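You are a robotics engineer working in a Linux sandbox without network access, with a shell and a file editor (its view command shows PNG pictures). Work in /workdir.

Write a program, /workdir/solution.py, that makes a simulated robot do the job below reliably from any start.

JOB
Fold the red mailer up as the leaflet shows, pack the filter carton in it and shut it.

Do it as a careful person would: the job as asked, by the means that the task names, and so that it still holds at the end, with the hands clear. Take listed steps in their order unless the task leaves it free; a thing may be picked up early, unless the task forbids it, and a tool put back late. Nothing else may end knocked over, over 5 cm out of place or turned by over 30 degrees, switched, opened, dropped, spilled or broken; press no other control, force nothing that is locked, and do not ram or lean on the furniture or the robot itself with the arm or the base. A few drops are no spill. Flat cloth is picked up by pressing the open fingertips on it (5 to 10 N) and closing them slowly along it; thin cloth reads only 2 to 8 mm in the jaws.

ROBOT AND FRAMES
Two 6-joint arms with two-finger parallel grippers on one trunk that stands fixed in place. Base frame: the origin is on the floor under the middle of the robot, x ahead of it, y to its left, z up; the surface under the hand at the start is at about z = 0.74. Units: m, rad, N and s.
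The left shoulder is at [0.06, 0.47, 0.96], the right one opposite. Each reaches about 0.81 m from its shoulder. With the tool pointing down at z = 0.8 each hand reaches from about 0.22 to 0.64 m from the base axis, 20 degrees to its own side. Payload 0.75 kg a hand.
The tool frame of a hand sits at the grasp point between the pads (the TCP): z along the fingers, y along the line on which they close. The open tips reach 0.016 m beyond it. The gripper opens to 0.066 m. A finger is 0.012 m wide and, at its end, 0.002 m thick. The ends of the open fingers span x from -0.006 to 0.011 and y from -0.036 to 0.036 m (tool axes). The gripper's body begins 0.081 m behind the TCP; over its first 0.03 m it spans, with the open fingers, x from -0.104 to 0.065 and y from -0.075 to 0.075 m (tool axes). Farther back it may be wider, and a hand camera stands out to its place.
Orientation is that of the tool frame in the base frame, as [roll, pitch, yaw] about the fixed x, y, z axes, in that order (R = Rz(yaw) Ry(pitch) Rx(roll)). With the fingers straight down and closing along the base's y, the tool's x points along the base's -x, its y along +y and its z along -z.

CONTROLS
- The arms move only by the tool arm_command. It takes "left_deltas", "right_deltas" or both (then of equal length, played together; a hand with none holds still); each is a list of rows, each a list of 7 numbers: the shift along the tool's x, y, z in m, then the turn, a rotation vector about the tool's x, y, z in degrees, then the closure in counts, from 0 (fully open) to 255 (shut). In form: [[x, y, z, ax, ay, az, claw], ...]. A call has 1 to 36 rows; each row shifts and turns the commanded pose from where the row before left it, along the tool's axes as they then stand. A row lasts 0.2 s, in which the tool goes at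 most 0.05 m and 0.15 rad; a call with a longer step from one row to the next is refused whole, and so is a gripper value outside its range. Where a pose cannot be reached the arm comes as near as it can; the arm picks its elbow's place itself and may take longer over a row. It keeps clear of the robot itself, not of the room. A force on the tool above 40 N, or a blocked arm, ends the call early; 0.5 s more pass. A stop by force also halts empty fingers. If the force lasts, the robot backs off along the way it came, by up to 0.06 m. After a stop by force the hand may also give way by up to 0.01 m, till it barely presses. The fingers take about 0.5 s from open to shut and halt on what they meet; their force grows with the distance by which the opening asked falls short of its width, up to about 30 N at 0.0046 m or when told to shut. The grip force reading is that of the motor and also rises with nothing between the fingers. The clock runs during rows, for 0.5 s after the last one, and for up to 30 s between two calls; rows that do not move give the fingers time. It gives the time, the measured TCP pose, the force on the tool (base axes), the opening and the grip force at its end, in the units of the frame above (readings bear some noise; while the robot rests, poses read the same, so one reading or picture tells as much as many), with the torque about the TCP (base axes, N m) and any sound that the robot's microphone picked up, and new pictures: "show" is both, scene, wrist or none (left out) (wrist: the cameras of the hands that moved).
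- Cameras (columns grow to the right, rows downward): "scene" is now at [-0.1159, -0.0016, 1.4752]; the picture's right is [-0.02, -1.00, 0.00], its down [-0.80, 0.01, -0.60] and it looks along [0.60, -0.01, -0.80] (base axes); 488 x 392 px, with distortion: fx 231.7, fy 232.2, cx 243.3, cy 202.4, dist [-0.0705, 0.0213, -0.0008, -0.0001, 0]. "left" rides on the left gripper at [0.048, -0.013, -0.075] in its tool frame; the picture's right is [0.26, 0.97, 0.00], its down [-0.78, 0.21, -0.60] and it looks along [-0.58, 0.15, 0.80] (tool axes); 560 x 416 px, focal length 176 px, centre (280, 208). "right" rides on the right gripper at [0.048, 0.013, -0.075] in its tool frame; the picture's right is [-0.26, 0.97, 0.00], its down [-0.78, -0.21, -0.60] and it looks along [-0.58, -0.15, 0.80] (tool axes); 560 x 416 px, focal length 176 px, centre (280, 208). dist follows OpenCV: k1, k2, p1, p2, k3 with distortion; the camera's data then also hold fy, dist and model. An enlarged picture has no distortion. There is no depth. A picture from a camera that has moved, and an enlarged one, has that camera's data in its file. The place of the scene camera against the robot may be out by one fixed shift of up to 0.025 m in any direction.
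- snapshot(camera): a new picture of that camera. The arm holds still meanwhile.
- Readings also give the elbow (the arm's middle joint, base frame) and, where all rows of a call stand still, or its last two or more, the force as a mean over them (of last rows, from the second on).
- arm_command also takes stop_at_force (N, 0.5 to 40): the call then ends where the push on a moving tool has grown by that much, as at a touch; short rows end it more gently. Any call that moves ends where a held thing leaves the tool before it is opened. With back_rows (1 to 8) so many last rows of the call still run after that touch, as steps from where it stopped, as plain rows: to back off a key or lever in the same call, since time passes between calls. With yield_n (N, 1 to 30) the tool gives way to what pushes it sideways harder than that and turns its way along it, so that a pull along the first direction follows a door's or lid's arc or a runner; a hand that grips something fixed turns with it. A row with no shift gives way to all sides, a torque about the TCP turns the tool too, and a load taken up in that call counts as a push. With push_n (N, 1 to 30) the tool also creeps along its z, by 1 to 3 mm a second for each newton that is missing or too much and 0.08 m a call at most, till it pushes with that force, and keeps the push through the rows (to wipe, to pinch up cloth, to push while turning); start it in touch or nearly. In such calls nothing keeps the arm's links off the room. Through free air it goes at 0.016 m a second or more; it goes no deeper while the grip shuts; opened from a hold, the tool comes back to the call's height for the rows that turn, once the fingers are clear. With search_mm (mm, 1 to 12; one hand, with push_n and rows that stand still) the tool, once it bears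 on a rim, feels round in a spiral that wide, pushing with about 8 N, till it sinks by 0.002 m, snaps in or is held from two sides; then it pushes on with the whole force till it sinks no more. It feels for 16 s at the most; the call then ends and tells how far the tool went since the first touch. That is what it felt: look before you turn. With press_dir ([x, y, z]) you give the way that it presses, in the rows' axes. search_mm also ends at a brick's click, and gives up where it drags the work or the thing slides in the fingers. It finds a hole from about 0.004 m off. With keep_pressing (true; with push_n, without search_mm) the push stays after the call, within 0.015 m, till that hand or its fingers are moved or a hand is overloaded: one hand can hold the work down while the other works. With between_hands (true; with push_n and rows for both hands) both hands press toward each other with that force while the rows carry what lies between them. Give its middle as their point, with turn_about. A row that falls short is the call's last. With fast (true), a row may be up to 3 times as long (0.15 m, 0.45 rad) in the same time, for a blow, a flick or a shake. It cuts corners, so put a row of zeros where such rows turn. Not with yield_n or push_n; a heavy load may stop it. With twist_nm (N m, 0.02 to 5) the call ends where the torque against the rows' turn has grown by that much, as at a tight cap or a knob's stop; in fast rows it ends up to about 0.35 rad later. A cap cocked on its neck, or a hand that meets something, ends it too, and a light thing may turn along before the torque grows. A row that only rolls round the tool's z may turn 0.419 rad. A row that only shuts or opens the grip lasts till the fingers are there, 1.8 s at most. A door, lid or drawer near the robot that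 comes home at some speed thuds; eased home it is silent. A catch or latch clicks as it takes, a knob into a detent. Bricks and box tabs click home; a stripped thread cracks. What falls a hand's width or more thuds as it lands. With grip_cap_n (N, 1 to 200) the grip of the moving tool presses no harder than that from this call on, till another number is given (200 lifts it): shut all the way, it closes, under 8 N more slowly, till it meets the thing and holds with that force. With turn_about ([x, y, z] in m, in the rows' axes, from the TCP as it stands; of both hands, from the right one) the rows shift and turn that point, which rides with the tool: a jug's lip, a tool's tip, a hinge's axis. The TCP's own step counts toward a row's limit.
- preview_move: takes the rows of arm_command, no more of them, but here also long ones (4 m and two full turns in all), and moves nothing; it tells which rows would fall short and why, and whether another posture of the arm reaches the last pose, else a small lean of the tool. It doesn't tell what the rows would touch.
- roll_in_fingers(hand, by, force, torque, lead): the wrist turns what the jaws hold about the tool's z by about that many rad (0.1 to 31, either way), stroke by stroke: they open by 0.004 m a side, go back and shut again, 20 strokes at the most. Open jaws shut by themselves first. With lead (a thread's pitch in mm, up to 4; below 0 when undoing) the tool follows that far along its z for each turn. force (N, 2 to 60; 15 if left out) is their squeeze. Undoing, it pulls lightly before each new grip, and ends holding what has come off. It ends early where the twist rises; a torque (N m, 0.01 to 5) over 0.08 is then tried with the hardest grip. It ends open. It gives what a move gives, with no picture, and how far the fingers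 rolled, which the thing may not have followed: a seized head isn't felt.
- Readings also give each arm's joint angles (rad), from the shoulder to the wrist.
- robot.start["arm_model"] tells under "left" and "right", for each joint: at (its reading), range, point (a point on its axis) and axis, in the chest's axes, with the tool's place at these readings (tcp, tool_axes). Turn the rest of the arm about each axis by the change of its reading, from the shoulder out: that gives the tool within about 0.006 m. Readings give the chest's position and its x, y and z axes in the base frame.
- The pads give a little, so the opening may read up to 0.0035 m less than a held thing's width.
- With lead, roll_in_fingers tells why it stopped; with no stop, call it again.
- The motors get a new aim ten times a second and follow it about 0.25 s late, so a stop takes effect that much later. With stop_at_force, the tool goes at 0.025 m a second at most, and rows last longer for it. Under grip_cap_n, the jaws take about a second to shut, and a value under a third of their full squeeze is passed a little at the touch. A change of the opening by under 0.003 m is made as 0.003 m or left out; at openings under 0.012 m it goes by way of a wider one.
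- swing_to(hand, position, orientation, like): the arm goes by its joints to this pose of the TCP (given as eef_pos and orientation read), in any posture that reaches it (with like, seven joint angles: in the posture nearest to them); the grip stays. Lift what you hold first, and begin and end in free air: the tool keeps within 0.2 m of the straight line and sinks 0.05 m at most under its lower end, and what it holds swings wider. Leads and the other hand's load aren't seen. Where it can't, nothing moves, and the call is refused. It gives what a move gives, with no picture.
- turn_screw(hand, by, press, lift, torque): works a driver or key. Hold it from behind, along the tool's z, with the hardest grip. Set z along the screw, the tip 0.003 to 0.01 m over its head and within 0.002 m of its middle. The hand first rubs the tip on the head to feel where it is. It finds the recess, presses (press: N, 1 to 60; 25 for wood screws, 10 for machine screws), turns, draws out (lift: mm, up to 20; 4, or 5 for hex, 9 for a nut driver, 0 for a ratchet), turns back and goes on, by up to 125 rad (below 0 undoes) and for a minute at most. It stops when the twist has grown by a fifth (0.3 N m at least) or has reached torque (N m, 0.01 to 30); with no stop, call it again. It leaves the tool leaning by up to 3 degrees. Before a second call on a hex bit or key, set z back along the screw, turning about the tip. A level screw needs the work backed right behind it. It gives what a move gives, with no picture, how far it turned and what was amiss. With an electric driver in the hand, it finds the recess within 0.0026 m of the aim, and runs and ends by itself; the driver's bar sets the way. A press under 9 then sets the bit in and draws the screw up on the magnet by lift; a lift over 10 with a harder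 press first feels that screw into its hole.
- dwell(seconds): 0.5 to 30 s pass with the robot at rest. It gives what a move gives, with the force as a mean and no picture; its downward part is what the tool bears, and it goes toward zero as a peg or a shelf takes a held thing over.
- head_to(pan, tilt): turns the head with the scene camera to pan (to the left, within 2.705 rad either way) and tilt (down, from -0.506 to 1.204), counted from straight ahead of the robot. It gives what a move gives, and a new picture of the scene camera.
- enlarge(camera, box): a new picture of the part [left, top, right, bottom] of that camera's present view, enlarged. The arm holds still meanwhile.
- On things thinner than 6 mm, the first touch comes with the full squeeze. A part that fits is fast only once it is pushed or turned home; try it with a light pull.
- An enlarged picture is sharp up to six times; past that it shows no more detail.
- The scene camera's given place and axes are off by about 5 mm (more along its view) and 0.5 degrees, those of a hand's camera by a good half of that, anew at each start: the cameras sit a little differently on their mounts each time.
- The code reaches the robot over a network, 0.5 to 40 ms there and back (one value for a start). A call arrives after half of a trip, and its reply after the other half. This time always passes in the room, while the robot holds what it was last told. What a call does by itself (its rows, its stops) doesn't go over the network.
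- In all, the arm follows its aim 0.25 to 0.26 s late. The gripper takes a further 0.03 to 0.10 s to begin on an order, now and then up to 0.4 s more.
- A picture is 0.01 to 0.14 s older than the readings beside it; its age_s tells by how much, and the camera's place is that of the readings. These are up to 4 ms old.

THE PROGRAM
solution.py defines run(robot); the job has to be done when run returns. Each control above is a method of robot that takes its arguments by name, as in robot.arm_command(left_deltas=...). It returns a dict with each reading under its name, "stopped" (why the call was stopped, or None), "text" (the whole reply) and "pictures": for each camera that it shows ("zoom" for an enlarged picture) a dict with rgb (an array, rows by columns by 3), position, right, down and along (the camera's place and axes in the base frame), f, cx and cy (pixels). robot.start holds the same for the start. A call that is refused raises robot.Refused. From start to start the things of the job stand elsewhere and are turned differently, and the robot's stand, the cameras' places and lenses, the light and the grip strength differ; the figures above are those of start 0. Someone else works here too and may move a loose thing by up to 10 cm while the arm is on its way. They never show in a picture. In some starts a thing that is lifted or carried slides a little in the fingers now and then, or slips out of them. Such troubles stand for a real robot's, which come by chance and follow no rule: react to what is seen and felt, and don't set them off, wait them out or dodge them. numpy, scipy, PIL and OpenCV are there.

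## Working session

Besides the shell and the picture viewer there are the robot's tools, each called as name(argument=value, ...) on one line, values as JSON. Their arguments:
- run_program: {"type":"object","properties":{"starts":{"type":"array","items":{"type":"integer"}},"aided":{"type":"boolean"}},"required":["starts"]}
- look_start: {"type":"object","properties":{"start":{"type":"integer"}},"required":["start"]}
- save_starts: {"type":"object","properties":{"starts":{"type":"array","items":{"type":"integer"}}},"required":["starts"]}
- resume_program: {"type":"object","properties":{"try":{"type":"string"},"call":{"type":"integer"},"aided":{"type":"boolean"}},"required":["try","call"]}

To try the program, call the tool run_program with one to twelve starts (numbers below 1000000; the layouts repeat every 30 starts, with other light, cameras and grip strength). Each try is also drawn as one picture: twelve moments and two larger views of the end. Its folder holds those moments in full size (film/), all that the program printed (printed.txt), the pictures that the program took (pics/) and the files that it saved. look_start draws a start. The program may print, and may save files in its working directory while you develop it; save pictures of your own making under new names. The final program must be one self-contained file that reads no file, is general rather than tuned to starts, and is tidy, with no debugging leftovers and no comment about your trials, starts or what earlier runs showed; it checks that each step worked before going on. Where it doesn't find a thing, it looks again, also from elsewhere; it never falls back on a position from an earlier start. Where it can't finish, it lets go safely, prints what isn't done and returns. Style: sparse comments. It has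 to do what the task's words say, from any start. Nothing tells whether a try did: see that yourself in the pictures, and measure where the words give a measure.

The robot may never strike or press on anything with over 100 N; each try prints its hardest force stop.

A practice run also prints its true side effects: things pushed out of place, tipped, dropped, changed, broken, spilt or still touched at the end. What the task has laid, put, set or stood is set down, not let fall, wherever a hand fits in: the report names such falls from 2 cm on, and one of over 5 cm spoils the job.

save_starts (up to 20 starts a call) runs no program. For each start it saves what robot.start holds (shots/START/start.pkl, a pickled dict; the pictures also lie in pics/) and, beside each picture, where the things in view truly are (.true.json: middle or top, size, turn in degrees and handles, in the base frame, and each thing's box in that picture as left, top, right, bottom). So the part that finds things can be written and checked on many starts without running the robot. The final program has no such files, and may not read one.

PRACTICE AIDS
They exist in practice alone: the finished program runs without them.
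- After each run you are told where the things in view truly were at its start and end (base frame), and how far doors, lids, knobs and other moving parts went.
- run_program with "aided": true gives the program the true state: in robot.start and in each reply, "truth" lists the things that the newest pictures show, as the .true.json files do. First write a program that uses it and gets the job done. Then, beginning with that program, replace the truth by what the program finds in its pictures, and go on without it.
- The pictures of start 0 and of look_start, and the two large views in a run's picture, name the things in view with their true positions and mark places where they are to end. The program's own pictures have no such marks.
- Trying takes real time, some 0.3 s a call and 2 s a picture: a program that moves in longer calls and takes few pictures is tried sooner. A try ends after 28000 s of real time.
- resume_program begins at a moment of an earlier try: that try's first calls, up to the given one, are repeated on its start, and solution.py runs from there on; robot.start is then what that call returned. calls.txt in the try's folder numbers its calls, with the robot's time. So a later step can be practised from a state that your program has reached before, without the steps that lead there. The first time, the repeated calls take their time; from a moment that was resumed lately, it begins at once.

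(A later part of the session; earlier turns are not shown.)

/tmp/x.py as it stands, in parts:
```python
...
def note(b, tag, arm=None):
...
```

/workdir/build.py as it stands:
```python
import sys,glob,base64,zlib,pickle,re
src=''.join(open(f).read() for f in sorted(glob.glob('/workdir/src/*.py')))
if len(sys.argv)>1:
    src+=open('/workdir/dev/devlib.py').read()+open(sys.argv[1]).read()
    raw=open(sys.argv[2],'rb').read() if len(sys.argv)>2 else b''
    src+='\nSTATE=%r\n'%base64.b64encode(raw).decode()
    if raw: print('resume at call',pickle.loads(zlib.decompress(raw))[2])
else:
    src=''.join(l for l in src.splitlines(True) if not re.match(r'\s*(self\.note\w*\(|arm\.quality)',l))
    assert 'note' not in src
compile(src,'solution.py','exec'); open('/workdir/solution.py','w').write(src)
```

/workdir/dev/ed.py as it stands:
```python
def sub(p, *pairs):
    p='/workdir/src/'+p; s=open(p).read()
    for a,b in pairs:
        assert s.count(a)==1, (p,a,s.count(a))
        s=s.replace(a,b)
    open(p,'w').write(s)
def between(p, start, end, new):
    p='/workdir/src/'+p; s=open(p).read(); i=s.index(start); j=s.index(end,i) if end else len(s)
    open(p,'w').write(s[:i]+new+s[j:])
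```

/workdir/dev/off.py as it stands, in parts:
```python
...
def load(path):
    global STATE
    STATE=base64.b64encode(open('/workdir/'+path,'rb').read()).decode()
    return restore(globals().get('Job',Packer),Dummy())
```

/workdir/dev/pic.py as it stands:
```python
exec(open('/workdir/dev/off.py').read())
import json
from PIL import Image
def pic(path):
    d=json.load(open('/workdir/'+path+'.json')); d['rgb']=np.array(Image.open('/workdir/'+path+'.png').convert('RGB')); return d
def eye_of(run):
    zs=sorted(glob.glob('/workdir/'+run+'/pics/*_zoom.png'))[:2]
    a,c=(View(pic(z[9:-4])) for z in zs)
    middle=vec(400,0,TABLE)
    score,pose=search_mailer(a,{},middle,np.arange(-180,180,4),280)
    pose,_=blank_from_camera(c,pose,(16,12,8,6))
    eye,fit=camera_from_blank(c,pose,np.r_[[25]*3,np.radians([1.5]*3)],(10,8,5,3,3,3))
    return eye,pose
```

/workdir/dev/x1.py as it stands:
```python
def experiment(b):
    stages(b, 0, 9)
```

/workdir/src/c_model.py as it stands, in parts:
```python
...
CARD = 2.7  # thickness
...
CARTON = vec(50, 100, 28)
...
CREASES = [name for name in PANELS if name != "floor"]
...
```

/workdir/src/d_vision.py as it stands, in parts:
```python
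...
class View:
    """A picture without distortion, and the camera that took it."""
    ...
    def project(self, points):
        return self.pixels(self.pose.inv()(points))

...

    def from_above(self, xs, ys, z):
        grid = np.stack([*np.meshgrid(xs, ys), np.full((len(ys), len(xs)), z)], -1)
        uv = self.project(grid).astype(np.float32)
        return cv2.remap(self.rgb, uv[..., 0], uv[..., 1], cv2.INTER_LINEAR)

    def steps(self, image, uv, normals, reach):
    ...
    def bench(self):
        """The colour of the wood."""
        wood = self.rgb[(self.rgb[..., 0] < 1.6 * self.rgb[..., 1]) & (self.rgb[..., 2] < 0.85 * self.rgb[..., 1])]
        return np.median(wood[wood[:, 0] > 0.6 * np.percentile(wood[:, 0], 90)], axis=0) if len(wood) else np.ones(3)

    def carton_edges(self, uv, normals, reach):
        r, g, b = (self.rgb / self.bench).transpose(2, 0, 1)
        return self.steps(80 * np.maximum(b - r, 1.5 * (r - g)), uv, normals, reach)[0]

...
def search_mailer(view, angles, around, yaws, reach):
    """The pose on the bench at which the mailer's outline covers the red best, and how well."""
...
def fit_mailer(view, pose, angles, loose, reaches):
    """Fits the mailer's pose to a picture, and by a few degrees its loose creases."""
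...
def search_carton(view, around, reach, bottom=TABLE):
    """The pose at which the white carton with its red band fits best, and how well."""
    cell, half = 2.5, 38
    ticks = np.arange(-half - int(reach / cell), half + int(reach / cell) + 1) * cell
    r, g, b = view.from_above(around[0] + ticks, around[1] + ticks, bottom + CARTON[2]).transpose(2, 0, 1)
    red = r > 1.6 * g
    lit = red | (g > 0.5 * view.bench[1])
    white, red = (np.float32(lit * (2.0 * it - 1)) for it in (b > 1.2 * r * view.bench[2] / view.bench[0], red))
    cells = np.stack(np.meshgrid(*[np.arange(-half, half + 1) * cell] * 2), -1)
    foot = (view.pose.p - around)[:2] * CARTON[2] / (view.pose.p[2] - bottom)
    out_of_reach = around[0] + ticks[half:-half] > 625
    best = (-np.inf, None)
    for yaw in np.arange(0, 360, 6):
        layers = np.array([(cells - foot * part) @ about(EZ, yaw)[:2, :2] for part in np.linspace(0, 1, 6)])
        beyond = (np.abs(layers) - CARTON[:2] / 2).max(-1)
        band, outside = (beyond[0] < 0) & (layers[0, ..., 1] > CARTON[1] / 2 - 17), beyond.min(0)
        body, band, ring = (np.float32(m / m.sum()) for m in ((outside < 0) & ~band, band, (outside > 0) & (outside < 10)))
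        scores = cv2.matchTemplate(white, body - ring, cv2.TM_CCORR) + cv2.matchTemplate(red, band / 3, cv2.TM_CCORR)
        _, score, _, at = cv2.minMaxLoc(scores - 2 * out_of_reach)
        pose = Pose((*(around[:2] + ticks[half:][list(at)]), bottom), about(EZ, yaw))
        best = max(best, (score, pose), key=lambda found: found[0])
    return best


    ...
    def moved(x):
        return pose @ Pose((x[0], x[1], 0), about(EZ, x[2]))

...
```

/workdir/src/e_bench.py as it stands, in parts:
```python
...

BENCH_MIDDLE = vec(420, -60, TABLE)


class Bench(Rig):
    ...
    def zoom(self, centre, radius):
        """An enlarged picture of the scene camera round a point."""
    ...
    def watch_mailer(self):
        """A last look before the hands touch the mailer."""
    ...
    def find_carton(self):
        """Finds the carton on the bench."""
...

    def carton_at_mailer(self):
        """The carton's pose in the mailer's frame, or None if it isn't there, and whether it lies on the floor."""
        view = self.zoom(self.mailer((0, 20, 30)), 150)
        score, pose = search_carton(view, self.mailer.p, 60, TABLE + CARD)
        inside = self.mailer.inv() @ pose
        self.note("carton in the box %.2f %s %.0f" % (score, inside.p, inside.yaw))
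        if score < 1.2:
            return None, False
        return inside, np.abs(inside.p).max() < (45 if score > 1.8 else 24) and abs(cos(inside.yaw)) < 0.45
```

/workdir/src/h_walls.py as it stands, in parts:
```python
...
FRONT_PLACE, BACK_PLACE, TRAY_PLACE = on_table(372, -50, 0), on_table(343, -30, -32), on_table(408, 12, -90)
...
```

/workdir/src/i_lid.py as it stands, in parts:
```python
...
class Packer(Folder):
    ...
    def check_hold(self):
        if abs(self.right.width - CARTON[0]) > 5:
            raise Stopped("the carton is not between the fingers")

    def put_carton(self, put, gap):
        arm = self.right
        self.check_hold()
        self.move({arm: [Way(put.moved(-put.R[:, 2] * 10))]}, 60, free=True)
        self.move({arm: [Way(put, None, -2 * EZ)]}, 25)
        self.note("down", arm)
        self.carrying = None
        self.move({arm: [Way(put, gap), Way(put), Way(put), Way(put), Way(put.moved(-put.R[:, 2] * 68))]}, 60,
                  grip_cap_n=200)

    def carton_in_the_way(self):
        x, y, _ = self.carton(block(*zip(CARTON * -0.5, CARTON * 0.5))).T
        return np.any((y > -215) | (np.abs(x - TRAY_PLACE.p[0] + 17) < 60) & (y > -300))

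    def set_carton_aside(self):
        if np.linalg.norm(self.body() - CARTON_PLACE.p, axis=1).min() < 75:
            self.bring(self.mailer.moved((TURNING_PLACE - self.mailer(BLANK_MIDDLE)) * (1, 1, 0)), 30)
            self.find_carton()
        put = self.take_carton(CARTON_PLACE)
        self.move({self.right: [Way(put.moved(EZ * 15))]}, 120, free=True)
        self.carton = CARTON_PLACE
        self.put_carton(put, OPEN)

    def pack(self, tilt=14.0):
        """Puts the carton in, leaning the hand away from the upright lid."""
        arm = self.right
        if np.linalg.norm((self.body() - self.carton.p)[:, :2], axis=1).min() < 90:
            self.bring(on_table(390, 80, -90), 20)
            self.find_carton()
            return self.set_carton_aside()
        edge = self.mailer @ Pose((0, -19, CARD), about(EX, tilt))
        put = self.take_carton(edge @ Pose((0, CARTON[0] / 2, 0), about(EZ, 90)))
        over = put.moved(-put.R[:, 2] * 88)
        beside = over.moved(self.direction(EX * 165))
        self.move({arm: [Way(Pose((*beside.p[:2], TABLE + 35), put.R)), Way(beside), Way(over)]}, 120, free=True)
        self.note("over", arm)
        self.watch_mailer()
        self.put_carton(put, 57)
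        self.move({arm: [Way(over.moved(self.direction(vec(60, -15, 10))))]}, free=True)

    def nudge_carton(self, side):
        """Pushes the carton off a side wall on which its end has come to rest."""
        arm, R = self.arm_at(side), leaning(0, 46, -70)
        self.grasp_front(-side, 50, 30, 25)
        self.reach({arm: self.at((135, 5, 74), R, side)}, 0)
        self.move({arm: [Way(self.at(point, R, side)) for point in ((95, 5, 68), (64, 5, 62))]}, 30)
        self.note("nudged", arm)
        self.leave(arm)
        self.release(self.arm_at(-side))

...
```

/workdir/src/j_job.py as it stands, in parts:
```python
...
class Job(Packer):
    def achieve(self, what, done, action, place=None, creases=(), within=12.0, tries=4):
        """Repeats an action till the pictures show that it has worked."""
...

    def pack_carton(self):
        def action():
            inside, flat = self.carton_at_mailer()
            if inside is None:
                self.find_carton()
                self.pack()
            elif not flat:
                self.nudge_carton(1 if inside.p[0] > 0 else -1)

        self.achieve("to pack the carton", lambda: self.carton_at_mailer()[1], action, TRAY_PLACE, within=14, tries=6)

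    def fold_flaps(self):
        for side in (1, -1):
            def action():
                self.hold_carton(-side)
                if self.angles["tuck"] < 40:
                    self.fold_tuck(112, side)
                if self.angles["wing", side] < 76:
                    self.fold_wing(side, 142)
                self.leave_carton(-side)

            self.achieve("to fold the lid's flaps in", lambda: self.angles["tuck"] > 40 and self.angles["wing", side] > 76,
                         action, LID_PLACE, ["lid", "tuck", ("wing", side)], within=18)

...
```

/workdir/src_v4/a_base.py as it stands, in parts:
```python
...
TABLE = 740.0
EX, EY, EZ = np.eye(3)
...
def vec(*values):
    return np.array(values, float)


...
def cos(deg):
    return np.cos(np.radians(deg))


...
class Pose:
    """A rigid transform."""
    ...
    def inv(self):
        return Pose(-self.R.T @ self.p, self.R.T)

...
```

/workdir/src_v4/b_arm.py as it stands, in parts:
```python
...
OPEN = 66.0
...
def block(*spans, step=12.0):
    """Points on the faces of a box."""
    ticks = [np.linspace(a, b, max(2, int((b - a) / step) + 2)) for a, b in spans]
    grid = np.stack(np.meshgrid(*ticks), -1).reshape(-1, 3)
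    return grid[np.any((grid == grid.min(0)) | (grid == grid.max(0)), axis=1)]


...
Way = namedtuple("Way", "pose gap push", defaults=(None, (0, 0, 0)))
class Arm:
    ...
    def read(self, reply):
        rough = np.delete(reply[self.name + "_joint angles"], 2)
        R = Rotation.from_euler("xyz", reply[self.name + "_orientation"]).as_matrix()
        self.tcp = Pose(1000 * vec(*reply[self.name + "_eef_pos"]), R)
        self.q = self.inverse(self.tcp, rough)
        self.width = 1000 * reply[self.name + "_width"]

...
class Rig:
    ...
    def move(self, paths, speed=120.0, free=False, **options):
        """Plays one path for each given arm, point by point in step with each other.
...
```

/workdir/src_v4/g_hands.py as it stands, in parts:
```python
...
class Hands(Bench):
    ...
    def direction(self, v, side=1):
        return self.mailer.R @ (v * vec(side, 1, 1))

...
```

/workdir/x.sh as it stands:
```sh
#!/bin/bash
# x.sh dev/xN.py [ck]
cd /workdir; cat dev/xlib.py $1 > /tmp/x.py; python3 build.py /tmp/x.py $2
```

```bash
cd /workdir && python3 - <<'EOF'
exec(open('dev/ed.py').read())
between('e_bench.py','    def carton_at_mailer(self):',None,'''    def carton_at_mailer(self):
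        """Whether the carton is in the mailer, and the sides on whose walls it has caught."""
        view = self.zoom(self.mailer((0, 20, 30)), 150)
        score, pose = search_carton(view, self.mailer.p, 60, TABLE + CARD)
        inside = self.mailer.inv() @ pose
        caught = [side for side in (-1, 1) if view.white(view.colours(self.mailer(OVER_WALL * (side, 1, 1)))).mean() > 0.1]
        self.note("carton in the box %.2f %s %.0f %s" % (score, inside.p, inside.yaw, caught))
        return score > 1.4 and np.all(np.abs(inside.p[:2]) < (50, 32)) and abs(cos(inside.yaw)) < 0.55, caught
''')
sub('e_bench.py',('BENCH_MIDDLE = vec(420, -60, TABLE)\n','BENCH_MIDDLE = vec(420, -60, TABLE)\nOVER_WALL = block((80, 80), (-35, 40), (60, 68), step=2)\n'))
sub('d_vision.py',('''    def from_above(self, xs, ys, z):
        grid = np.stack([*np.meshgrid(xs, ys), np.full((len(ys), len(xs)), z)], -1)
        uv = self.project(grid).astype(np.float32)
        return cv2.remap(self.rgb, uv[..., 0], uv[..., 1], cv2.INTER_LINEAR)
''','''    def colours(self, points):
        uv = self.project(points).astype(np.float32)
        return cv2.remap(self.rgb, uv[..., 0], uv[..., 1], cv2.INTER_LINEAR)

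    def from_above(self, xs, ys, z):
        return self.colours(np.stack([*np.meshgrid(xs, ys), np.full((len(ys), len(xs)), z)], -1))
'''),('''    def carton_edges(self''','''    def white(self, rgb):
        r, g, b = np.moveaxis(rgb / self.bench, -1, 0)
        return (b > 1.2 * r) & (g > 0.5)

    def carton_edges(self'''),('''    r, g, b = view.from_above(around[0] + ticks, around[1] + ticks, bottom + CARTON[2]).transpose(2, 0, 1)
    red = r > 1.6 * g
    lit = red | (g > 0.5 * view.bench[1])
    white, red = (np.float32(lit * (2.0 * it - 1)) for it in (b > 1.2 * r * view.bench[2] / view.bench[0], red))
''','''    rgb = view.from_above(around[0] + ticks, around[1] + ticks, bottom + CARTON[2])
    red = rgb[..., 0] > 1.6 * rgb[..., 1]
    lit = red | (rgb[..., 1] > 0.5 * view.bench[1])
    white, red = (np.float32(lit * (2.0 * it - 1)) for it in (view.white(rgb), red))
'''))
between('i_lid.py','    def put_carton(self','    def carton_in_the_way','''    def put_carton(self, put, gap, lift):
        arm = self.right
        self.check_hold()
        self.move({arm: [Way(put.moved(-put.R[:, 2] * 10))]}, 60, free=True)
        self.move({arm: [Way(put, None, -2 * EZ)]}, 25)
        self.note("down", arm)
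        self.carrying = None
        self.move({arm: [Way(put, gap), Way(put), Way(put), Way(put), Way(put.moved(-put.R[:, 2] * lift))]}, 60,
                  grip_cap_n=200)

''')
sub('i_lid.py',('self.put_carton(put, OPEN)','self.put_carton(put, OPEN, 68)'))
between('i_lid.py','        over = put.moved(-put.R[:, 2] * 88)','    def nudge_carton','''        # High up, the hand keeps to the front, where it passes the tuck flap.
        over, entering = (put.moved(-put.R[:, 2] * back - self.direction(EY * ahead)) for back, ahead in ((80, 18), (48, 9)))
        beside = over.moved(self.direction(EX * 165))
        self.move({arm: [Way(Pose((*beside.p[:2], TABLE + 35), put.R)), Way(beside), Way(over)]}, 120, free=True)
        self.note("over", arm)
        self.watch_mailer()
        self.check_hold()
        self.move({arm: [Way(entering)]}, 60, free=True)
        self.note("entering", arm)
        self.put_carton(put, 57, 30)
        self.move({arm: [Way(entering), Way(over), Way(over.moved(self.direction(vec(60, -5, 15))))]}, free=True)

''')
between('j_job.py','    def pack_carton(self):','    def fold_flaps','''    def pack_carton(self):
        def done():
            inside, caught = self.carton_at_mailer()
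            return inside and not caught

        def action():
            inside, caught = self.carton_at_mailer()
            if caught:
                self.nudge_carton(caught[0])
            elif not inside:
                self.find_carton()
                self.pack()

        self.achieve("to pack the carton", done, action, TRAY_PLACE, ["lid", "tuck"], within=14, tries=6)

''')
sub('e_bench.py',('view.colours(self.mailer(OVER_WALL * (side, 1, 1)))','view.colours(self.mailer([OVER_WALL * (side, 1, 1)]))'),
 ('self.mailer([OVER_WALL * (side, 1, 1)])','self.mailer(OVER_WALL * (side, 1, 1))'),('(60, 68), step=2)\n','(60, 68), step=2)[None]\n'))
EOF
cat > dev/t2.py <<'EOF'
exec(open('/workdir/dev/pic.py').read())
tray={**dict.fromkeys(CREASES,0.0),'front':89,'back':89,'tuck':12}
for s in (-1,1): tray.update({('front ear',s):89,('back ear',s):89,('outer',s):90,('top',s):82,('inner',s):97})
def test(f,eye):
    v=View(pic(f),eye)
    _,p=search_mailer(v,tray,TRAY_PLACE.p,np.arange(-120,-60,3),100)
    s=fit_mailer(v,p,tray,(),(8,5,3))
    sc,c=search_carton(v,s.pose.p,60,TABLE+CARD); i=s.pose.inv()@c
    print(f[-22:],s.pose.p[:2],round(s.pose.yaw),round(s.hits,2),round(sc,2),i.p[:2],round(i.yaw),[round(v.white(v.colours(s.pose(OVER_WALL*(k,1,1)))).mean(),2) for k in (-1,1)])
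eye,pose=eye_of('runs/057_start35')
for n in (346,362,363,365): test('runs/057_start35/pics/%d_zoom'%n,eye)
b=load('runs/058_start22/ck_c297.pkl')
for f in sorted(glob.glob('/workdir/runs/066_start22/pics/*_zoom.png'))[5:13]: test(f[9:-4],b.eye)
EOF
python3 dev/t2.py; python3 dev/reach.py pack
```

```text
_start35/pics/346_zoom [409.8  12. ] -90 0.57 0.37 [-47.5 -22.6] -78 [np.float64(0.0), np.float64(0.0)]
_start35/pics/362_zoom [397.9  63.8] -78 0.67 1.59 [39.4 30.1] -24 [np.float64(0.0), np.float64(0.42)]
_start35/pics/363_zoom [398.   63.8] -78 0.67 1.59 [29.6 19.4] 96 [np.float64(0.0), np.float64(0.44)]
_start35/pics/365_zoom [397.9  63.7] -78 0.7 1.49 [39.5 30.1] -24 [np.float64(0.0), np.float64(0.41)]
_start22/pics/353_zoom [393.3 -14.5] -77 0.04 0.24 [53.8 20.6] -109 [np.float64(0.0), np.float64(0.0)]
_start22/pics/359_zoom [408.5   8.6] -90 0.63 0.84 [15.3 59.9] 180 [np.float64(0.0), np.float64(0.15)]
_start22/pics/365_zoom [396.6   7. ] -88 0.6 1.68 [38.1 16.2] 106 [np.float64(0.0), np.float64(0.83)]
_start22/pics/366_zoom [396.6   7.2] -88 0.65 1.71 [38.1 16.2] 106 [np.float64(0.0), np.float64(0.83)]
_start22/pics/367_zoom [396.6   7.1] -88 0.63 1.7 [38.1 16.2] 106 [np.float64(0.0), np.float64(0.84)]
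_start22/pics/369_zoom [396.6   7. ] -88 0.58 1.67 [38.1 16.2] 106 [np.float64(0.0), np.float64(0.83)]
_start22/pics/380_zoom [398.    5.9] -88 0.52 1.76 [27.5 -1.1] 88 [np.float64(0.0), np.float64(0.0)]
_start22/pics/381_zoom [398.    5.9] -88 0.55 1.79 [27.5 -1.2] 88 [np.float64(0.0), np.float64(0.0)]
('pack', 'pack', 'r') 0.19 hi2 (13, array([-1., 14.]), -6)
('pack', 'put_carton', 'r') 0.08 hi2 (13, array([12.,  6.]), -6)
```

```bash
cd /workdir
./x.sh dev/x1.py
```

```text
(no output)
```

run_program(starts=[61,63,64,66,67,68,70,72,73,74,75,76], aided=true)

```text
start 61: the program ran to its end; ended at 973 s after 407 calls; force stops 0; side effects: none; picture: runs/067_start61/film.png
truly, at the start (base frame, m): red mailer middle [0.376, 0.095, 0.741], turned 138.0 degrees; filter carton middle [0.298, -0.257, 0.754], turned 150.0 degrees; red mailer inside top [0.373, 0.092, 0.743], turned 138.0 degrees; red mailer right outer wall middle [0.291, 0.173, 0.741], turned to -0.0 degrees (shut 90.0, open 0.0); red mailer right wall top middle [0.269, 0.193, 0.741], turned to -0.0 degrees (shut 90.0, open 0.0); red mailer right front ear middle [0.348, 0.224, 0.741], turned to -0.0 degrees (shut 90.0, open 0.0); red mailer right inner wall middle [0.247, 0.212, 0.741], turned to 0.0 degrees (shut 90.0, open 0.0); red mailer tuck flap middle [0.222, -0.072, 0.741], turned to -0.0 degrees (shut 90.0, open 0.0); red mailer left lid wing middle [0.342, -0.084, 0.741], turned to 0.0 degrees (shut 90.0, open 0.0); red mailer lid middle [0.271, -0.019, 0.741], turned to -0.0 degrees (shut 90.0, open 0.0); red mailer right back ear middle [0.245, 0.111, 0.741], turned to 0.0 degrees (shut 90.0, open 0.0); red mailer front wall middle [0.428, 0.152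, 0.741], turned to 0.0 degrees (shut 90.0, open 0.0); red mailer back wall middle [0.323, 0.037, 0.741], turned to -0.0 degrees (shut 90.0, open 0.0); red mailer left back ear middle [0.403, -0.034, 0.741], turned to 0.0 degrees (shut 90.0, open 0.0); red mailer right lid wing middle [0.2, 0.046, 0.741], turned to 0.0 degrees (shut 90.0, open 0.0); red mailer left front ear middle [0.507, 0.079, 0.741], turned to -0.0 degrees (shut 90.0, open 0.0)
truly, at the end (base frame, m): red mailer middle [0.39, 0.009, 0.741], turned -89.0 degrees; red mailer inside top [0.394, 0.009, 0.743], turned -89.0 degrees; red mailer left wall top middle [0.389, 0.094, 0.795], turned to 84.7 degrees (shut 90.0, open 0.0); red mailer left front ear middle [0.359, 0.094, 0.767], turned to 89.4 degrees (shut 90.0, open 0.0); red mailer left outer wall middle [0.389, 0.098, 0.768], turned to 89.5 degrees (shut 90.0, open 0.0); red mailer left inner wall middle [0.389, 0.09, 0.769], turned to 94.5 degrees (shut 90.0, open 0.0); red mailer right wall top middle [0.391, -0.076, 0.795], turned to 81.7 degrees (shut 90.0, open 0.0); red mailer left lid wing middle [0.39, 0.086, 0.773], turned to 88.8 degrees (shut 90.0, open 0.0); red mailer left back ear middle [0.417, 0.094, 0.766], turned to 89.4 degrees (shut 90.0, open 0.0); red mailer right front ear middle [0.361, -0.076, 0.767], turned to 89.4 degrees (shut 90.0, open 0.0); red mailer right outer wall middle [0.391, -0.079, 0.768], turned to 89.5 degrees (shut 90.0, open 0.0); hair towel middle [0.376, 0.526, 0.763], its own corners [[0.356, 0.517, 0.745], [0.482, 0.429, 0.748], [0.467, 0.61, 0.745], [0.265, 0.662, 0.745]], 33% lying open; red mailer right inner wall middle [0.391, -0.072, 0.77], turned to 97.5 degrees (shut 90.0, open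 0.0); red mailer right lid wing middle [0.391, -0.068, 0.773], turned to 90.6 degrees (shut 90.0, open 0.0); red mailer right back ear middle [0.419, -0.076, 0.766], turned to 89.4 degrees (shut 90.0, open 0.0); red mailer lid middle [0.39, 0.009, 0.792], turned to 91.5 degrees (shut 90.0, open 0.0)
truly, parts that move: red mailer right outer wall turns from 90 (shut) to 0 (open) degrees: -0 at the start, -0.1 to 90 on the way, 89.5 at the end; red mailer right wall top turns from 90 (shut) to 0 (open) degrees: -0 at the start, -0 to 97.2 on the way, 81.7 at the end; red mailer right front ear turns from 90 (shut) to 0 (open) degrees: -0 at the start, -13.1 to 141 on the way, 89.4 at the end; red mailer right inner wall turns from 90 (shut) to 0 (open) degrees: 0 at the start, 0 to 109.7 on the way, 97.5 at the end; red mailer tuck flap turns from 90 (shut) to 0 (open) degrees: -0 at the start, -0 to 120.7 on the way, 88 at the end; red mailer left lid wing turns from 90 (shut) to 0 (open) degrees: 0 at the start, 0 to 146.2 on the way, 88.8 at the end; red mailer lid turns from 90 (shut) to 0 (open) degrees: -0 at the start, -4.9 to 91.5 on the way, 91.5 at the end; red mailer right back ear turns from 90 (shut) to 0 (open) degrees: 0 at the start, -15.7 to 142.1 on the way, 89.4 at the end
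Broke off trying to set the carton aside: the carton was moved
stages done; robot s 973.1

start 63: the program ran to its end; ended at 1000 s after 406 calls; force stops 1, the hardest at 40 N; side effects: none; picture: runs/067_start63/film.png
truly, at the start (base frame, m): red mailer middle [0.337, 0.02, 0.741], turned -112.0 degrees; filter carton middle [0.383, -0.232, 0.754], turned -70.0 degrees; red mailer inside top [0.341, 0.019, 0.743], turned -112.0 degrees; red mailer left outer wall middle [0.381, 0.127, 0.741], turned to -0.0 degrees (shut 90.0, open 0.0); red mailer front wall middle [0.265, 0.049, 0.741], turned to 0.0 degrees (shut 90.0, open 0.0); red mailer left front ear middle [0.307, 0.148, 0.741], turned to -0.0 degrees (shut 90.0, open 0.0); red mailer back wall middle [0.41, -0.009, 0.741], turned to -0.0 degrees (shut 90.0, open 0.0); red mailer left wall top middle [0.392, 0.154, 0.741], turned to -0.0 degrees (shut 90.0, open 0.0); red mailer left back ear middle [0.449, 0.091, 0.741], turned to 0.0 degrees (shut 90.0, open 0.0); red mailer left inner wall middle [0.403, 0.181, 0.741], turned to -0.0 degrees (shut 90.0, open 0.0); red mailer right outer wall middle [0.294, -0.086, 0.741], turned to -0.0 degrees (shut 90.0, open 0.0); red mailer right front ear middle [0.226, -0.051, 0.741], turned to -0.0 degrees (shut 90.0, open 0.0); red mailer lid middle [0.481, -0.038, 0.741], turned to -0.0 degrees (shut 90.0, open 0.0); red mailer left lid wing middle [0.517, 0.051, 0.741], turned to 0.0 degrees (shut 90.0, open 0.0); red mailer right back ear middle [0.368, -0.108, 0.741], turned to 0.0 degrees (shut 90.0, open 0.0); red mailer right wall top middle [0.283, -0.114, 0.741], turned to -0.0 degrees (shut 90.0, open 0.0)
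truly, at the end (base frame, m): red mailer middle [0.381, 0.003, 0.741], turned -91.0 degrees; red mailer inside top [0.385, 0.003, 0.743], turned -91.0 degrees; red mailer left wall top middle [0.382, 0.088, 0.795], turned to 83.0 degrees (shut 90.0, open 0.0); hair towel middle [0.376, 0.476, 0.763], its own corners [[0.356, 0.467, 0.745], [0.482, 0.379, 0.748], [0.467, 0.56, 0.745], [0.265, 0.612, 0.745]], 33% lying open; red mailer left front ear middle [0.352, 0.089, 0.767], turned to 89.4 degrees (shut 90.0, open 0.0); red mailer left outer wall middle [0.382, 0.092, 0.768], turned to 89.5 degrees (shut 90.0, open 0.0); red mailer left inner wall middle [0.382, 0.085, 0.77], turned to 96.2 degrees (shut 90.0, open 0.0); red mailer right wall top middle [0.38, -0.082, 0.795], turned to 82.8 degrees (shut 90.0, open 0.0); red mailer left lid wing middle [0.382, 0.08, 0.773], turned to 89.3 degrees (shut 90.0, open 0.0); red mailer left back ear middle [0.411, 0.088, 0.766], turned to 89.4 degrees (shut 90.0, open 0.0); red mailer right front ear middle [0.351, -0.082, 0.767], turned to 89.4 degrees (shut 90.0, open 0.0); red mailer right outer wall middle [0.38, -0.085, 0.768], turned to 89.5 degrees (shut 90.0, open 0.0); red mailer right inner wall middle [0.38, -0.078, 0.77], turned to 96.4 degrees (shut 90.0, open 0.0); red mailer right lid wing middle [0.381, -0.074, 0.773], turned to 90.6 degrees (shut 90.0, open 0.0); red mailer right back ear middle [0.409, -0.082, 0.766], turned to 89.4 degrees (shut 90.0, open 0.0); red mailer lid middle [0.381, 0.003, 0.792], turned to 91.5 degrees (shut 90.0, open 0.0)
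truly, parts that move: red mailer left outer wall turns from 90 (shut) to 0 (open) degrees: -0 at the start, -0 to 90.4 on the way, 89.5 at the end; red mailer front wall turns from 90 (shut) to 0 (open) degrees: 0 at the start, -0.2 to 141.8 on the way, 89.3 at the end; red mailer left front ear turns from 90 (shut) to 0 (open) degrees: -0 at the start, -14.9 to 147.5 on the way, 89.4 at the end; red mailer back wall turns from 90 (shut) to 0 (open) degrees: -0 at the start, -0.1 to 144.3 on the way, 91.2 at the end; red mailer left wall top turns from 90 (shut) to 0 (open) degrees: -0 at the start, -0.1 to 95.6 on the way, 83 at the end; red mailer left back ear turns from 90 (shut) to 0 (open) degrees: 0 at the start, -18.3 to 149.7 on the way, 89.4 at the end; red mailer left inner wall turns from 90 (shut) to 0 (open) degrees: -0 at the start, -0.1 to 106 on the way, 96.2 at the end; red mailer right outer wall turns from 90 (shut) to 0 (open) degrees: -0 at the start, -0.1 to 90.1 on the way, 89.5 at the end
Broke off trying to fold the front wall up: stopped in row 2 (right hand): the force on the tool passed its limit at 40 N (the readings are from after the stop); the commanded pose is now the measured one
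stages done; robot s 999.5

start 64: the program ran to its end; ended at 959 s after 386 calls; force stops 0; side effects: none; picture: runs/067_start64/film.png
truly, at the start (base frame, m): red mailer middle [0.347, 0.029, 0.741], turned -82.0 degrees; filter carton middle [0.44, -0.258, 0.754], turned 113.0 degrees; red mailer inside top [0.351, 0.029, 0.743], turned -82.0 degrees; red mailer right inner wall middle [0.37, -0.144, 0.741], turned to -0.0 degrees (shut 90.0, open 0.0); red mailer right wall top middle [0.366, -0.115, 0.741], turned to -0.0 degrees (shut 90.0, open 0.0); red mailer right outer wall middle [0.362, -0.085, 0.741], turned to -0.0 degrees (shut 90.0, open 0.0); red mailer right back ear middle [0.437, -0.068, 0.741], turned to 0.0 degrees (shut 90.0, open 0.0); red mailer front wall middle [0.27, 0.018, 0.741], turned to 0.0 degrees (shut 90.0, open 0.0); red mailer right front ear middle [0.285, -0.088, 0.741], turned to -0.0 degrees (shut 90.0, open 0.0); red mailer left front ear middle [0.257, 0.125, 0.741], turned to -0.0 degrees (shut 90.0, open 0.0); red mailer left outer wall middle [0.332, 0.143, 0.741], turned to -0.0 degrees (shut 90.0, open 0.0); red mailer left wall top middle [0.328, 0.172, 0.741], turned to -0.0 degrees (shut 90.0, open 0.0); red mailer right lid wing middle [0.513, -0.046, 0.741], turned to 0.0 degrees (shut 90.0, open 0.0); red mailer back wall middle [0.424, 0.039, 0.741], turned to -0.0 degrees (shut 90.0, open 0.0); red mailer left inner wall middle [0.324, 0.201, 0.741], turned to -0.0 degrees (shut 90.0, open 0.0); red mailer left back ear middle [0.409, 0.145, 0.741], turned to 0.0 degrees (shut 90.0, open 0.0)
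truly, at the end (base frame, m): red mailer middle [0.394, -0.001, 0.741], turned -92.0 degrees; filter carton middle [0.402, 0.004, 0.757], turned 179.0 degrees; red mailer inside top [0.398, -0.001, 0.743], turned -92.0 degrees; red mailer left wall top middle [0.397, 0.084, 0.795], turned to 83.7 degrees (shut 90.0, open 0.0); red mailer left front ear middle [0.367, 0.085, 0.767], turned to 89.4 degrees (shut 90.0, open 0.0); red mailer left outer wall middle [0.397, 0.088, 0.768], turned to 89.5 degrees (shut 90.0, open 0.0); red mailer right wall top middle [0.391, -0.086, 0.795], turned to 82.3 degrees (shut 90.0, open 0.0); red mailer left inner wall middle [0.397, 0.08, 0.77], turned to 95.5 degrees (shut 90.0, open 0.0); red mailer left lid wing middle [0.397, 0.076, 0.773], turned to 89.9 degrees (shut 90.0, open 0.0); red mailer right front ear middle [0.361, -0.085, 0.767], turned to 89.4 degrees (shut 90.0, open 0.0); red mailer left back ear middle [0.426, 0.083, 0.766], turned to 89.4 degrees (shut 90.0, open 0.0); red mailer right outer wall middle [0.391, -0.089, 0.768], turned to 89.5 degrees (shut 90.0, open 0.0); red mailer right inner wall middle [0.391, -0.082, 0.77], turned to 96.9 degrees (shut 90.0, open 0.0); red mailer right lid wing middle [0.392, -0.078, 0.773], turned to 89.4 degrees (shut 90.0, open 0.0); red mailer right back ear middle [0.419, -0.087, 0.766], turned to 89.4 degrees (shut 90.0, open 0.0); hair towel middle [0.426, 0.526, 0.763], its own corners [[0.406, 0.517, 0.745], [0.532, 0.429, 0.748], [0.517, 0.61, 0.745], [0.315, 0.662, 0.745]], 33% lying open
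truly, parts that move: red mailer right inner wall turns from 90 (shut) to 0 (open) degrees: -0 at the start, -0 to 105.8 on the way, 96.9 at the end; red mailer right wall top turns from 90 (shut) to 0 (open) degrees: -0 at the start, -0 to 98.2 on the way, 82.3 at the end; red mailer right outer wall turns from 90 (shut) to 0 (open) degrees: -0 at the start, -0.1 to 90.4 on the way, 89.5 at the end; red mailer right back ear turns from 90 (shut) to 0 (open) degrees: 0 at the start, -17.5 to 143.1 on the way, 89.4 at the end; red mailer front wall turns from 90 (shut) to 0 (open) degrees: 0 at the start, 0 to 138.8 on the way, 89.3 at the end; red mailer right front ear turns from 90 (shut) to 0 (open) degrees: -0 at the start, -8.6 to 141 on the way, 89.4 at the end; red mailer left front ear turns from 90 (shut) to 0 (open) degrees: -0 at the start, -8.6 to 146 on the way, 89.4 at the end; red mailer left outer wall turns from 90 (shut) to 0 (open) degrees: -0 at the start, -0 to 90.4 on the way, 89.5 at the end
stages done; robot s 958.5

start 66: the program ran to its end; ended at 955 s after 384 calls; force stops 0; side effects: none; picture: runs/067_start66/film.png
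truly, at the start (base frame, m): red mailer middle [0.428, -0.031, 0.741], turned -26.0 degrees; filter carton middle [0.343, -0.255, 0.754], turned 91.0 degrees; red mailer inside top [0.43, -0.028, 0.743], turned -26.0 degrees; red mailer left inner wall middle [0.272, 0.045, 0.741], turned to -0.0 degrees (shut 90.0, open 0.0); red mailer left wall top middle [0.298, 0.033, 0.741], turned to -0.0 degrees (shut 90.0, open 0.0); red mailer left outer wall middle [0.325, 0.019, 0.741], turned to -0.0 degrees (shut 90.0, open 0.0); red mailer left back ear middle [0.366, 0.085, 0.741], turned to 0.0 degrees (shut 90.0, open 0.0); red mailer right front ear middle [0.491, -0.147, 0.741], turned to -0.0 degrees (shut 90.0, open 0.0); red mailer left front ear middle [0.298, -0.053, 0.741], turned to -0.0 degrees (shut 90.0, open 0.0); red mailer left lid wing middle [0.411, 0.15, 0.741], turned to 0.0 degrees (shut 90.0, open 0.0); red mailer front wall middle [0.394, -0.101, 0.741], turned to 0.0 degrees (shut 90.0, open 0.0); red mailer back wall middle [0.463, 0.039, 0.741], turned to -0.0 degrees (shut 90.0, open 0.0); red mailer right outer wall middle [0.532, -0.082, 0.741], turned to -0.0 degrees (shut 90.0, open 0.0); red mailer right wall top middle [0.558, -0.095, 0.741], turned to -0.0 degrees (shut 90.0, open 0.0); red mailer right inner wall middle [0.584, -0.108, 0.741], turned to -0.0 degrees (shut 90.0, open 0.0); red mailer lid middle [0.497, 0.107, 0.741], turned to -0.0 degrees (shut 90.0, open 0.0)
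truly, at the end (base frame, m): red mailer middle [0.393, 0.001, 0.741], turned -91.0 degrees; filter carton middle [0.401, 0.001, 0.757], turned 0.0 degrees; red mailer inside top [0.397, 0.001, 0.743], turned -91.0 degrees; red mailer left wall top middle [0.395, 0.086, 0.795], turned to 82.4 degrees (shut 90.0, open 0.0); red mailer left front ear middle [0.365, 0.087, 0.767], turned to 89.4 degrees (shut 90.0, open 0.0); red mailer left outer wall middle [0.395, 0.09, 0.768], turned to 89.5 degrees (shut 90.0, open 0.0); red mailer right wall top middle [0.391, -0.084, 0.795], turned to 85.1 degrees (shut 90.0, open 0.0); red mailer left inner wall middle [0.395, 0.083, 0.77], turned to 96.8 degrees (shut 90.0, open 0.0); red mailer left lid wing middle [0.395, 0.078, 0.773], turned to 89.8 degrees (shut 90.0, open 0.0); red mailer right front ear middle [0.362, -0.083, 0.767], turned to 89.4 degrees (shut 90.0, open 0.0); red mailer right outer wall middle [0.391, -0.087, 0.768], turned to 89.5 degrees (shut 90.0, open 0.0); red mailer left back ear middle [0.423, 0.086, 0.766], turned to 89.4 degrees (shut 90.0, open 0.0); red mailer right inner wall middle [0.391, -0.08, 0.769], turned to 94.1 degrees (shut 90.0, open 0.0); red mailer right lid wing middle [0.392, -0.076, 0.773], turned to 90.6 degrees (shut 90.0, open 0.0); hair towel middle [0.376, 0.526, 0.763], its own corners [[0.356, 0.517, 0.745], [0.482, 0.429, 0.748], [0.467, 0.61, 0.745], [0.265, 0.662, 0.745]], 33% lying open; red mailer right back ear middle [0.42, -0.084, 0.766], turned to 89.4 degrees (shut 90.0, open 0.0)
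truly, parts that move: red mailer left inner wall turns from 90 (shut) to 0 (open) degrees: -0 at the start, -0 to 110.9 on the way, 96.8 at the end; red mailer left wall top turns from 90 (shut) to 0 (open) degrees: -0 at the start, -0 to 92.5 on the way, 82.4 at the end; red mailer left outer wall turns from 90 (shut) to 0 (open) degrees: -0 at the start, -0 to 90.4 on the way, 89.5 at the end; red mailer left back ear turns from 90 (shut) to 0 (open) degrees: 0 at the start, -15.5 to 146.6 on the way, 89.4 at the end; red mailer right front ear turns from 90 (shut) to 0 (open) degrees: -0 at the start, -10.3 to 139.7 on the way, 89.4 at the end; red mailer left front ear turns from 90 (shut) to 0 (open) degrees: -0 at the start, -10.3 to 144.2 on the way, 89.4 at the end; red mailer left lid wing turns from 90 (shut) to 0 (open) degrees: 0 at the start, 0 to 150.7 on the way, 89.8 at the end; red mailer front wall turns from 90 (shut) to 0 (open) degrees: 0 at the start, 0 to 139.6 on the way, 89.3 at the end
Broke off trying to set the carton aside: the carton was moved
stages done; robot s 955.0

start 67: the program ran to its end; ended at 945 s after 384 calls; force stops 0; side effects: none; picture: runs/067_start67/film.png
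truly, at the start (base frame, m): red mailer middle [0.309, -0.033, 0.741], turned -100.0 degrees; filter carton middle [0.472, -0.268, 0.754], turned -114.0 degrees; red mailer inside top [0.313, -0.033, 0.743], turned -100.0 degrees; red mailer left outer wall middle [0.329, 0.081, 0.741], turned to -0.0 degrees (shut 90.0, open 0.0); red mailer left back ear middle [0.403, 0.06, 0.741], turned to 0.0 degrees (shut 90.0, open 0.0); red mailer left wall top middle [0.334, 0.11, 0.741], turned to -0.0 degrees (shut 90.0, open 0.0); red mailer back wall middle [0.386, -0.046, 0.741], turned to -0.0 degrees (shut 90.0, open 0.0); red mailer left inner wall middle [0.339, 0.139, 0.741], turned to -0.0 degrees (shut 90.0, open 0.0); red mailer left front ear middle [0.252, 0.086, 0.741], turned to -0.0 degrees (shut 90.0, open 0.0); red mailer left lid wing middle [0.478, 0.036, 0.741], turned to 0.0 degrees (shut 90.0, open 0.0); red mailer front wall middle [0.233, -0.02, 0.741], turned to 0.0 degrees (shut 90.0, open 0.0); red mailer lid middle [0.461, -0.059, 0.741], turned to -0.0 degrees (shut 90.0, open 0.0); red mailer right back ear middle [0.367, -0.151, 0.741], turned to 0.0 degrees (shut 90.0, open 0.0); red mailer right inner wall middle [0.28, -0.204, 0.741], turned to -0.0 degrees (shut 90.0, open 0.0); red mailer right lid wing middle [0.446, -0.154, 0.741], turned to 0.0 degrees (shut 90.0, open 0.0); red mailer right wall top middle [0.285, -0.176, 0.741], turned to -0.0 degrees (shut 90.0, open 0.0)
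truly, at the end (base frame, m): red mailer middle [0.394, 0.002, 0.741], turned -92.0 degrees; filter carton middle [0.401, 0.003, 0.757], turned 177.0 degrees; red mailer inside top [0.398, 0.002, 0.743], turned -92.0 degrees; hair towel middle [0.376, 0.476, 0.763], its own corners [[0.356, 0.467, 0.745], [0.482, 0.379, 0.748], [0.467, 0.56, 0.745], [0.265, 0.612, 0.745]], 33% lying open; red mailer left wall top middle [0.398, 0.087, 0.795], turned to 81.7 degrees (shut 90.0, open 0.0); red mailer right wall top middle [0.391, -0.083, 0.795], turned to 81.4 degrees (shut 90.0, open 0.0); red mailer left front ear middle [0.368, 0.088, 0.767], turned to 89.4 degrees (shut 90.0, open 0.0); red mailer left outer wall middle [0.398, 0.091, 0.768], turned to 89.5 degrees (shut 90.0, open 0.0); red mailer right front ear middle [0.362, -0.082, 0.767], turned to 89.4 degrees (shut 90.0, open 0.0); red mailer left inner wall middle [0.397, 0.084, 0.77], turned to 97.5 degrees (shut 90.0, open 0.0); red mailer left lid wing middle [0.398, 0.079, 0.773], turned to 89.9 degrees (shut 90.0, open 0.0); red mailer right outer wall middle [0.391, -0.086, 0.768], turned to 89.5 degrees (shut 90.0, open 0.0); red mailer right inner wall middle [0.391, -0.079, 0.77], turned to 97.7 degrees (shut 90.0, open 0.0); red mailer right lid wing middle [0.392, -0.075, 0.773], turned to 88.8 degrees (shut 90.0, open 0.0); red mailer left back ear middle [0.426, 0.086, 0.766], turned to 89.5 degrees (shut 90.0, open 0.0); red mailer right back ear middle [0.42, -0.084, 0.766], turned to 89.5 degrees (shut 90.0, open 0.0)
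truly, parts that move: red mailer left outer wall turns from 90 (shut) to 0 (open) degrees: -0 at the start, -0 to 90.4 on the way, 89.5 at the end; red mailer left back ear turns from 90 (shut) to 0 (open) degrees: 0 at the start, -14.4 to 147 on the way, 89.5 at the end; red mailer left wall top turns from 90 (shut) to 0 (open) degrees: -0 at the start, -0 to 92.4 on the way, 81.7 at the end; red mailer back wall turns from 90 (shut) to 0 (open) degrees: -0 at the start, -0 to 143 on the way, 91.2 at the end; red mailer left inner wall turns from 90 (shut) to 0 (open) degrees: -0 at the start, -0 to 102.5 on the way, 97.5 at the end; red mailer left front ear turns from 90 (shut) to 0 (open) degrees: -0 at the start, -13.4 to 144.8 on the way, 89.4 at the end; red mailer left lid wing turns from 90 (shut) to 0 (open) degrees: 0 at the start, 0 to 150.7 on the way, 89.9 at the end; red mailer front wall turns from 90 (shut) to 0 (open) degrees: 0 at the start, 0 to 141.1 on the way, 89.2 at the end
stages done; robot s 945.2

start 68: the program ran to its end; ended at 937 s after 383 calls; force stops 0; side effects: none; picture: runs/067_start68/film.png
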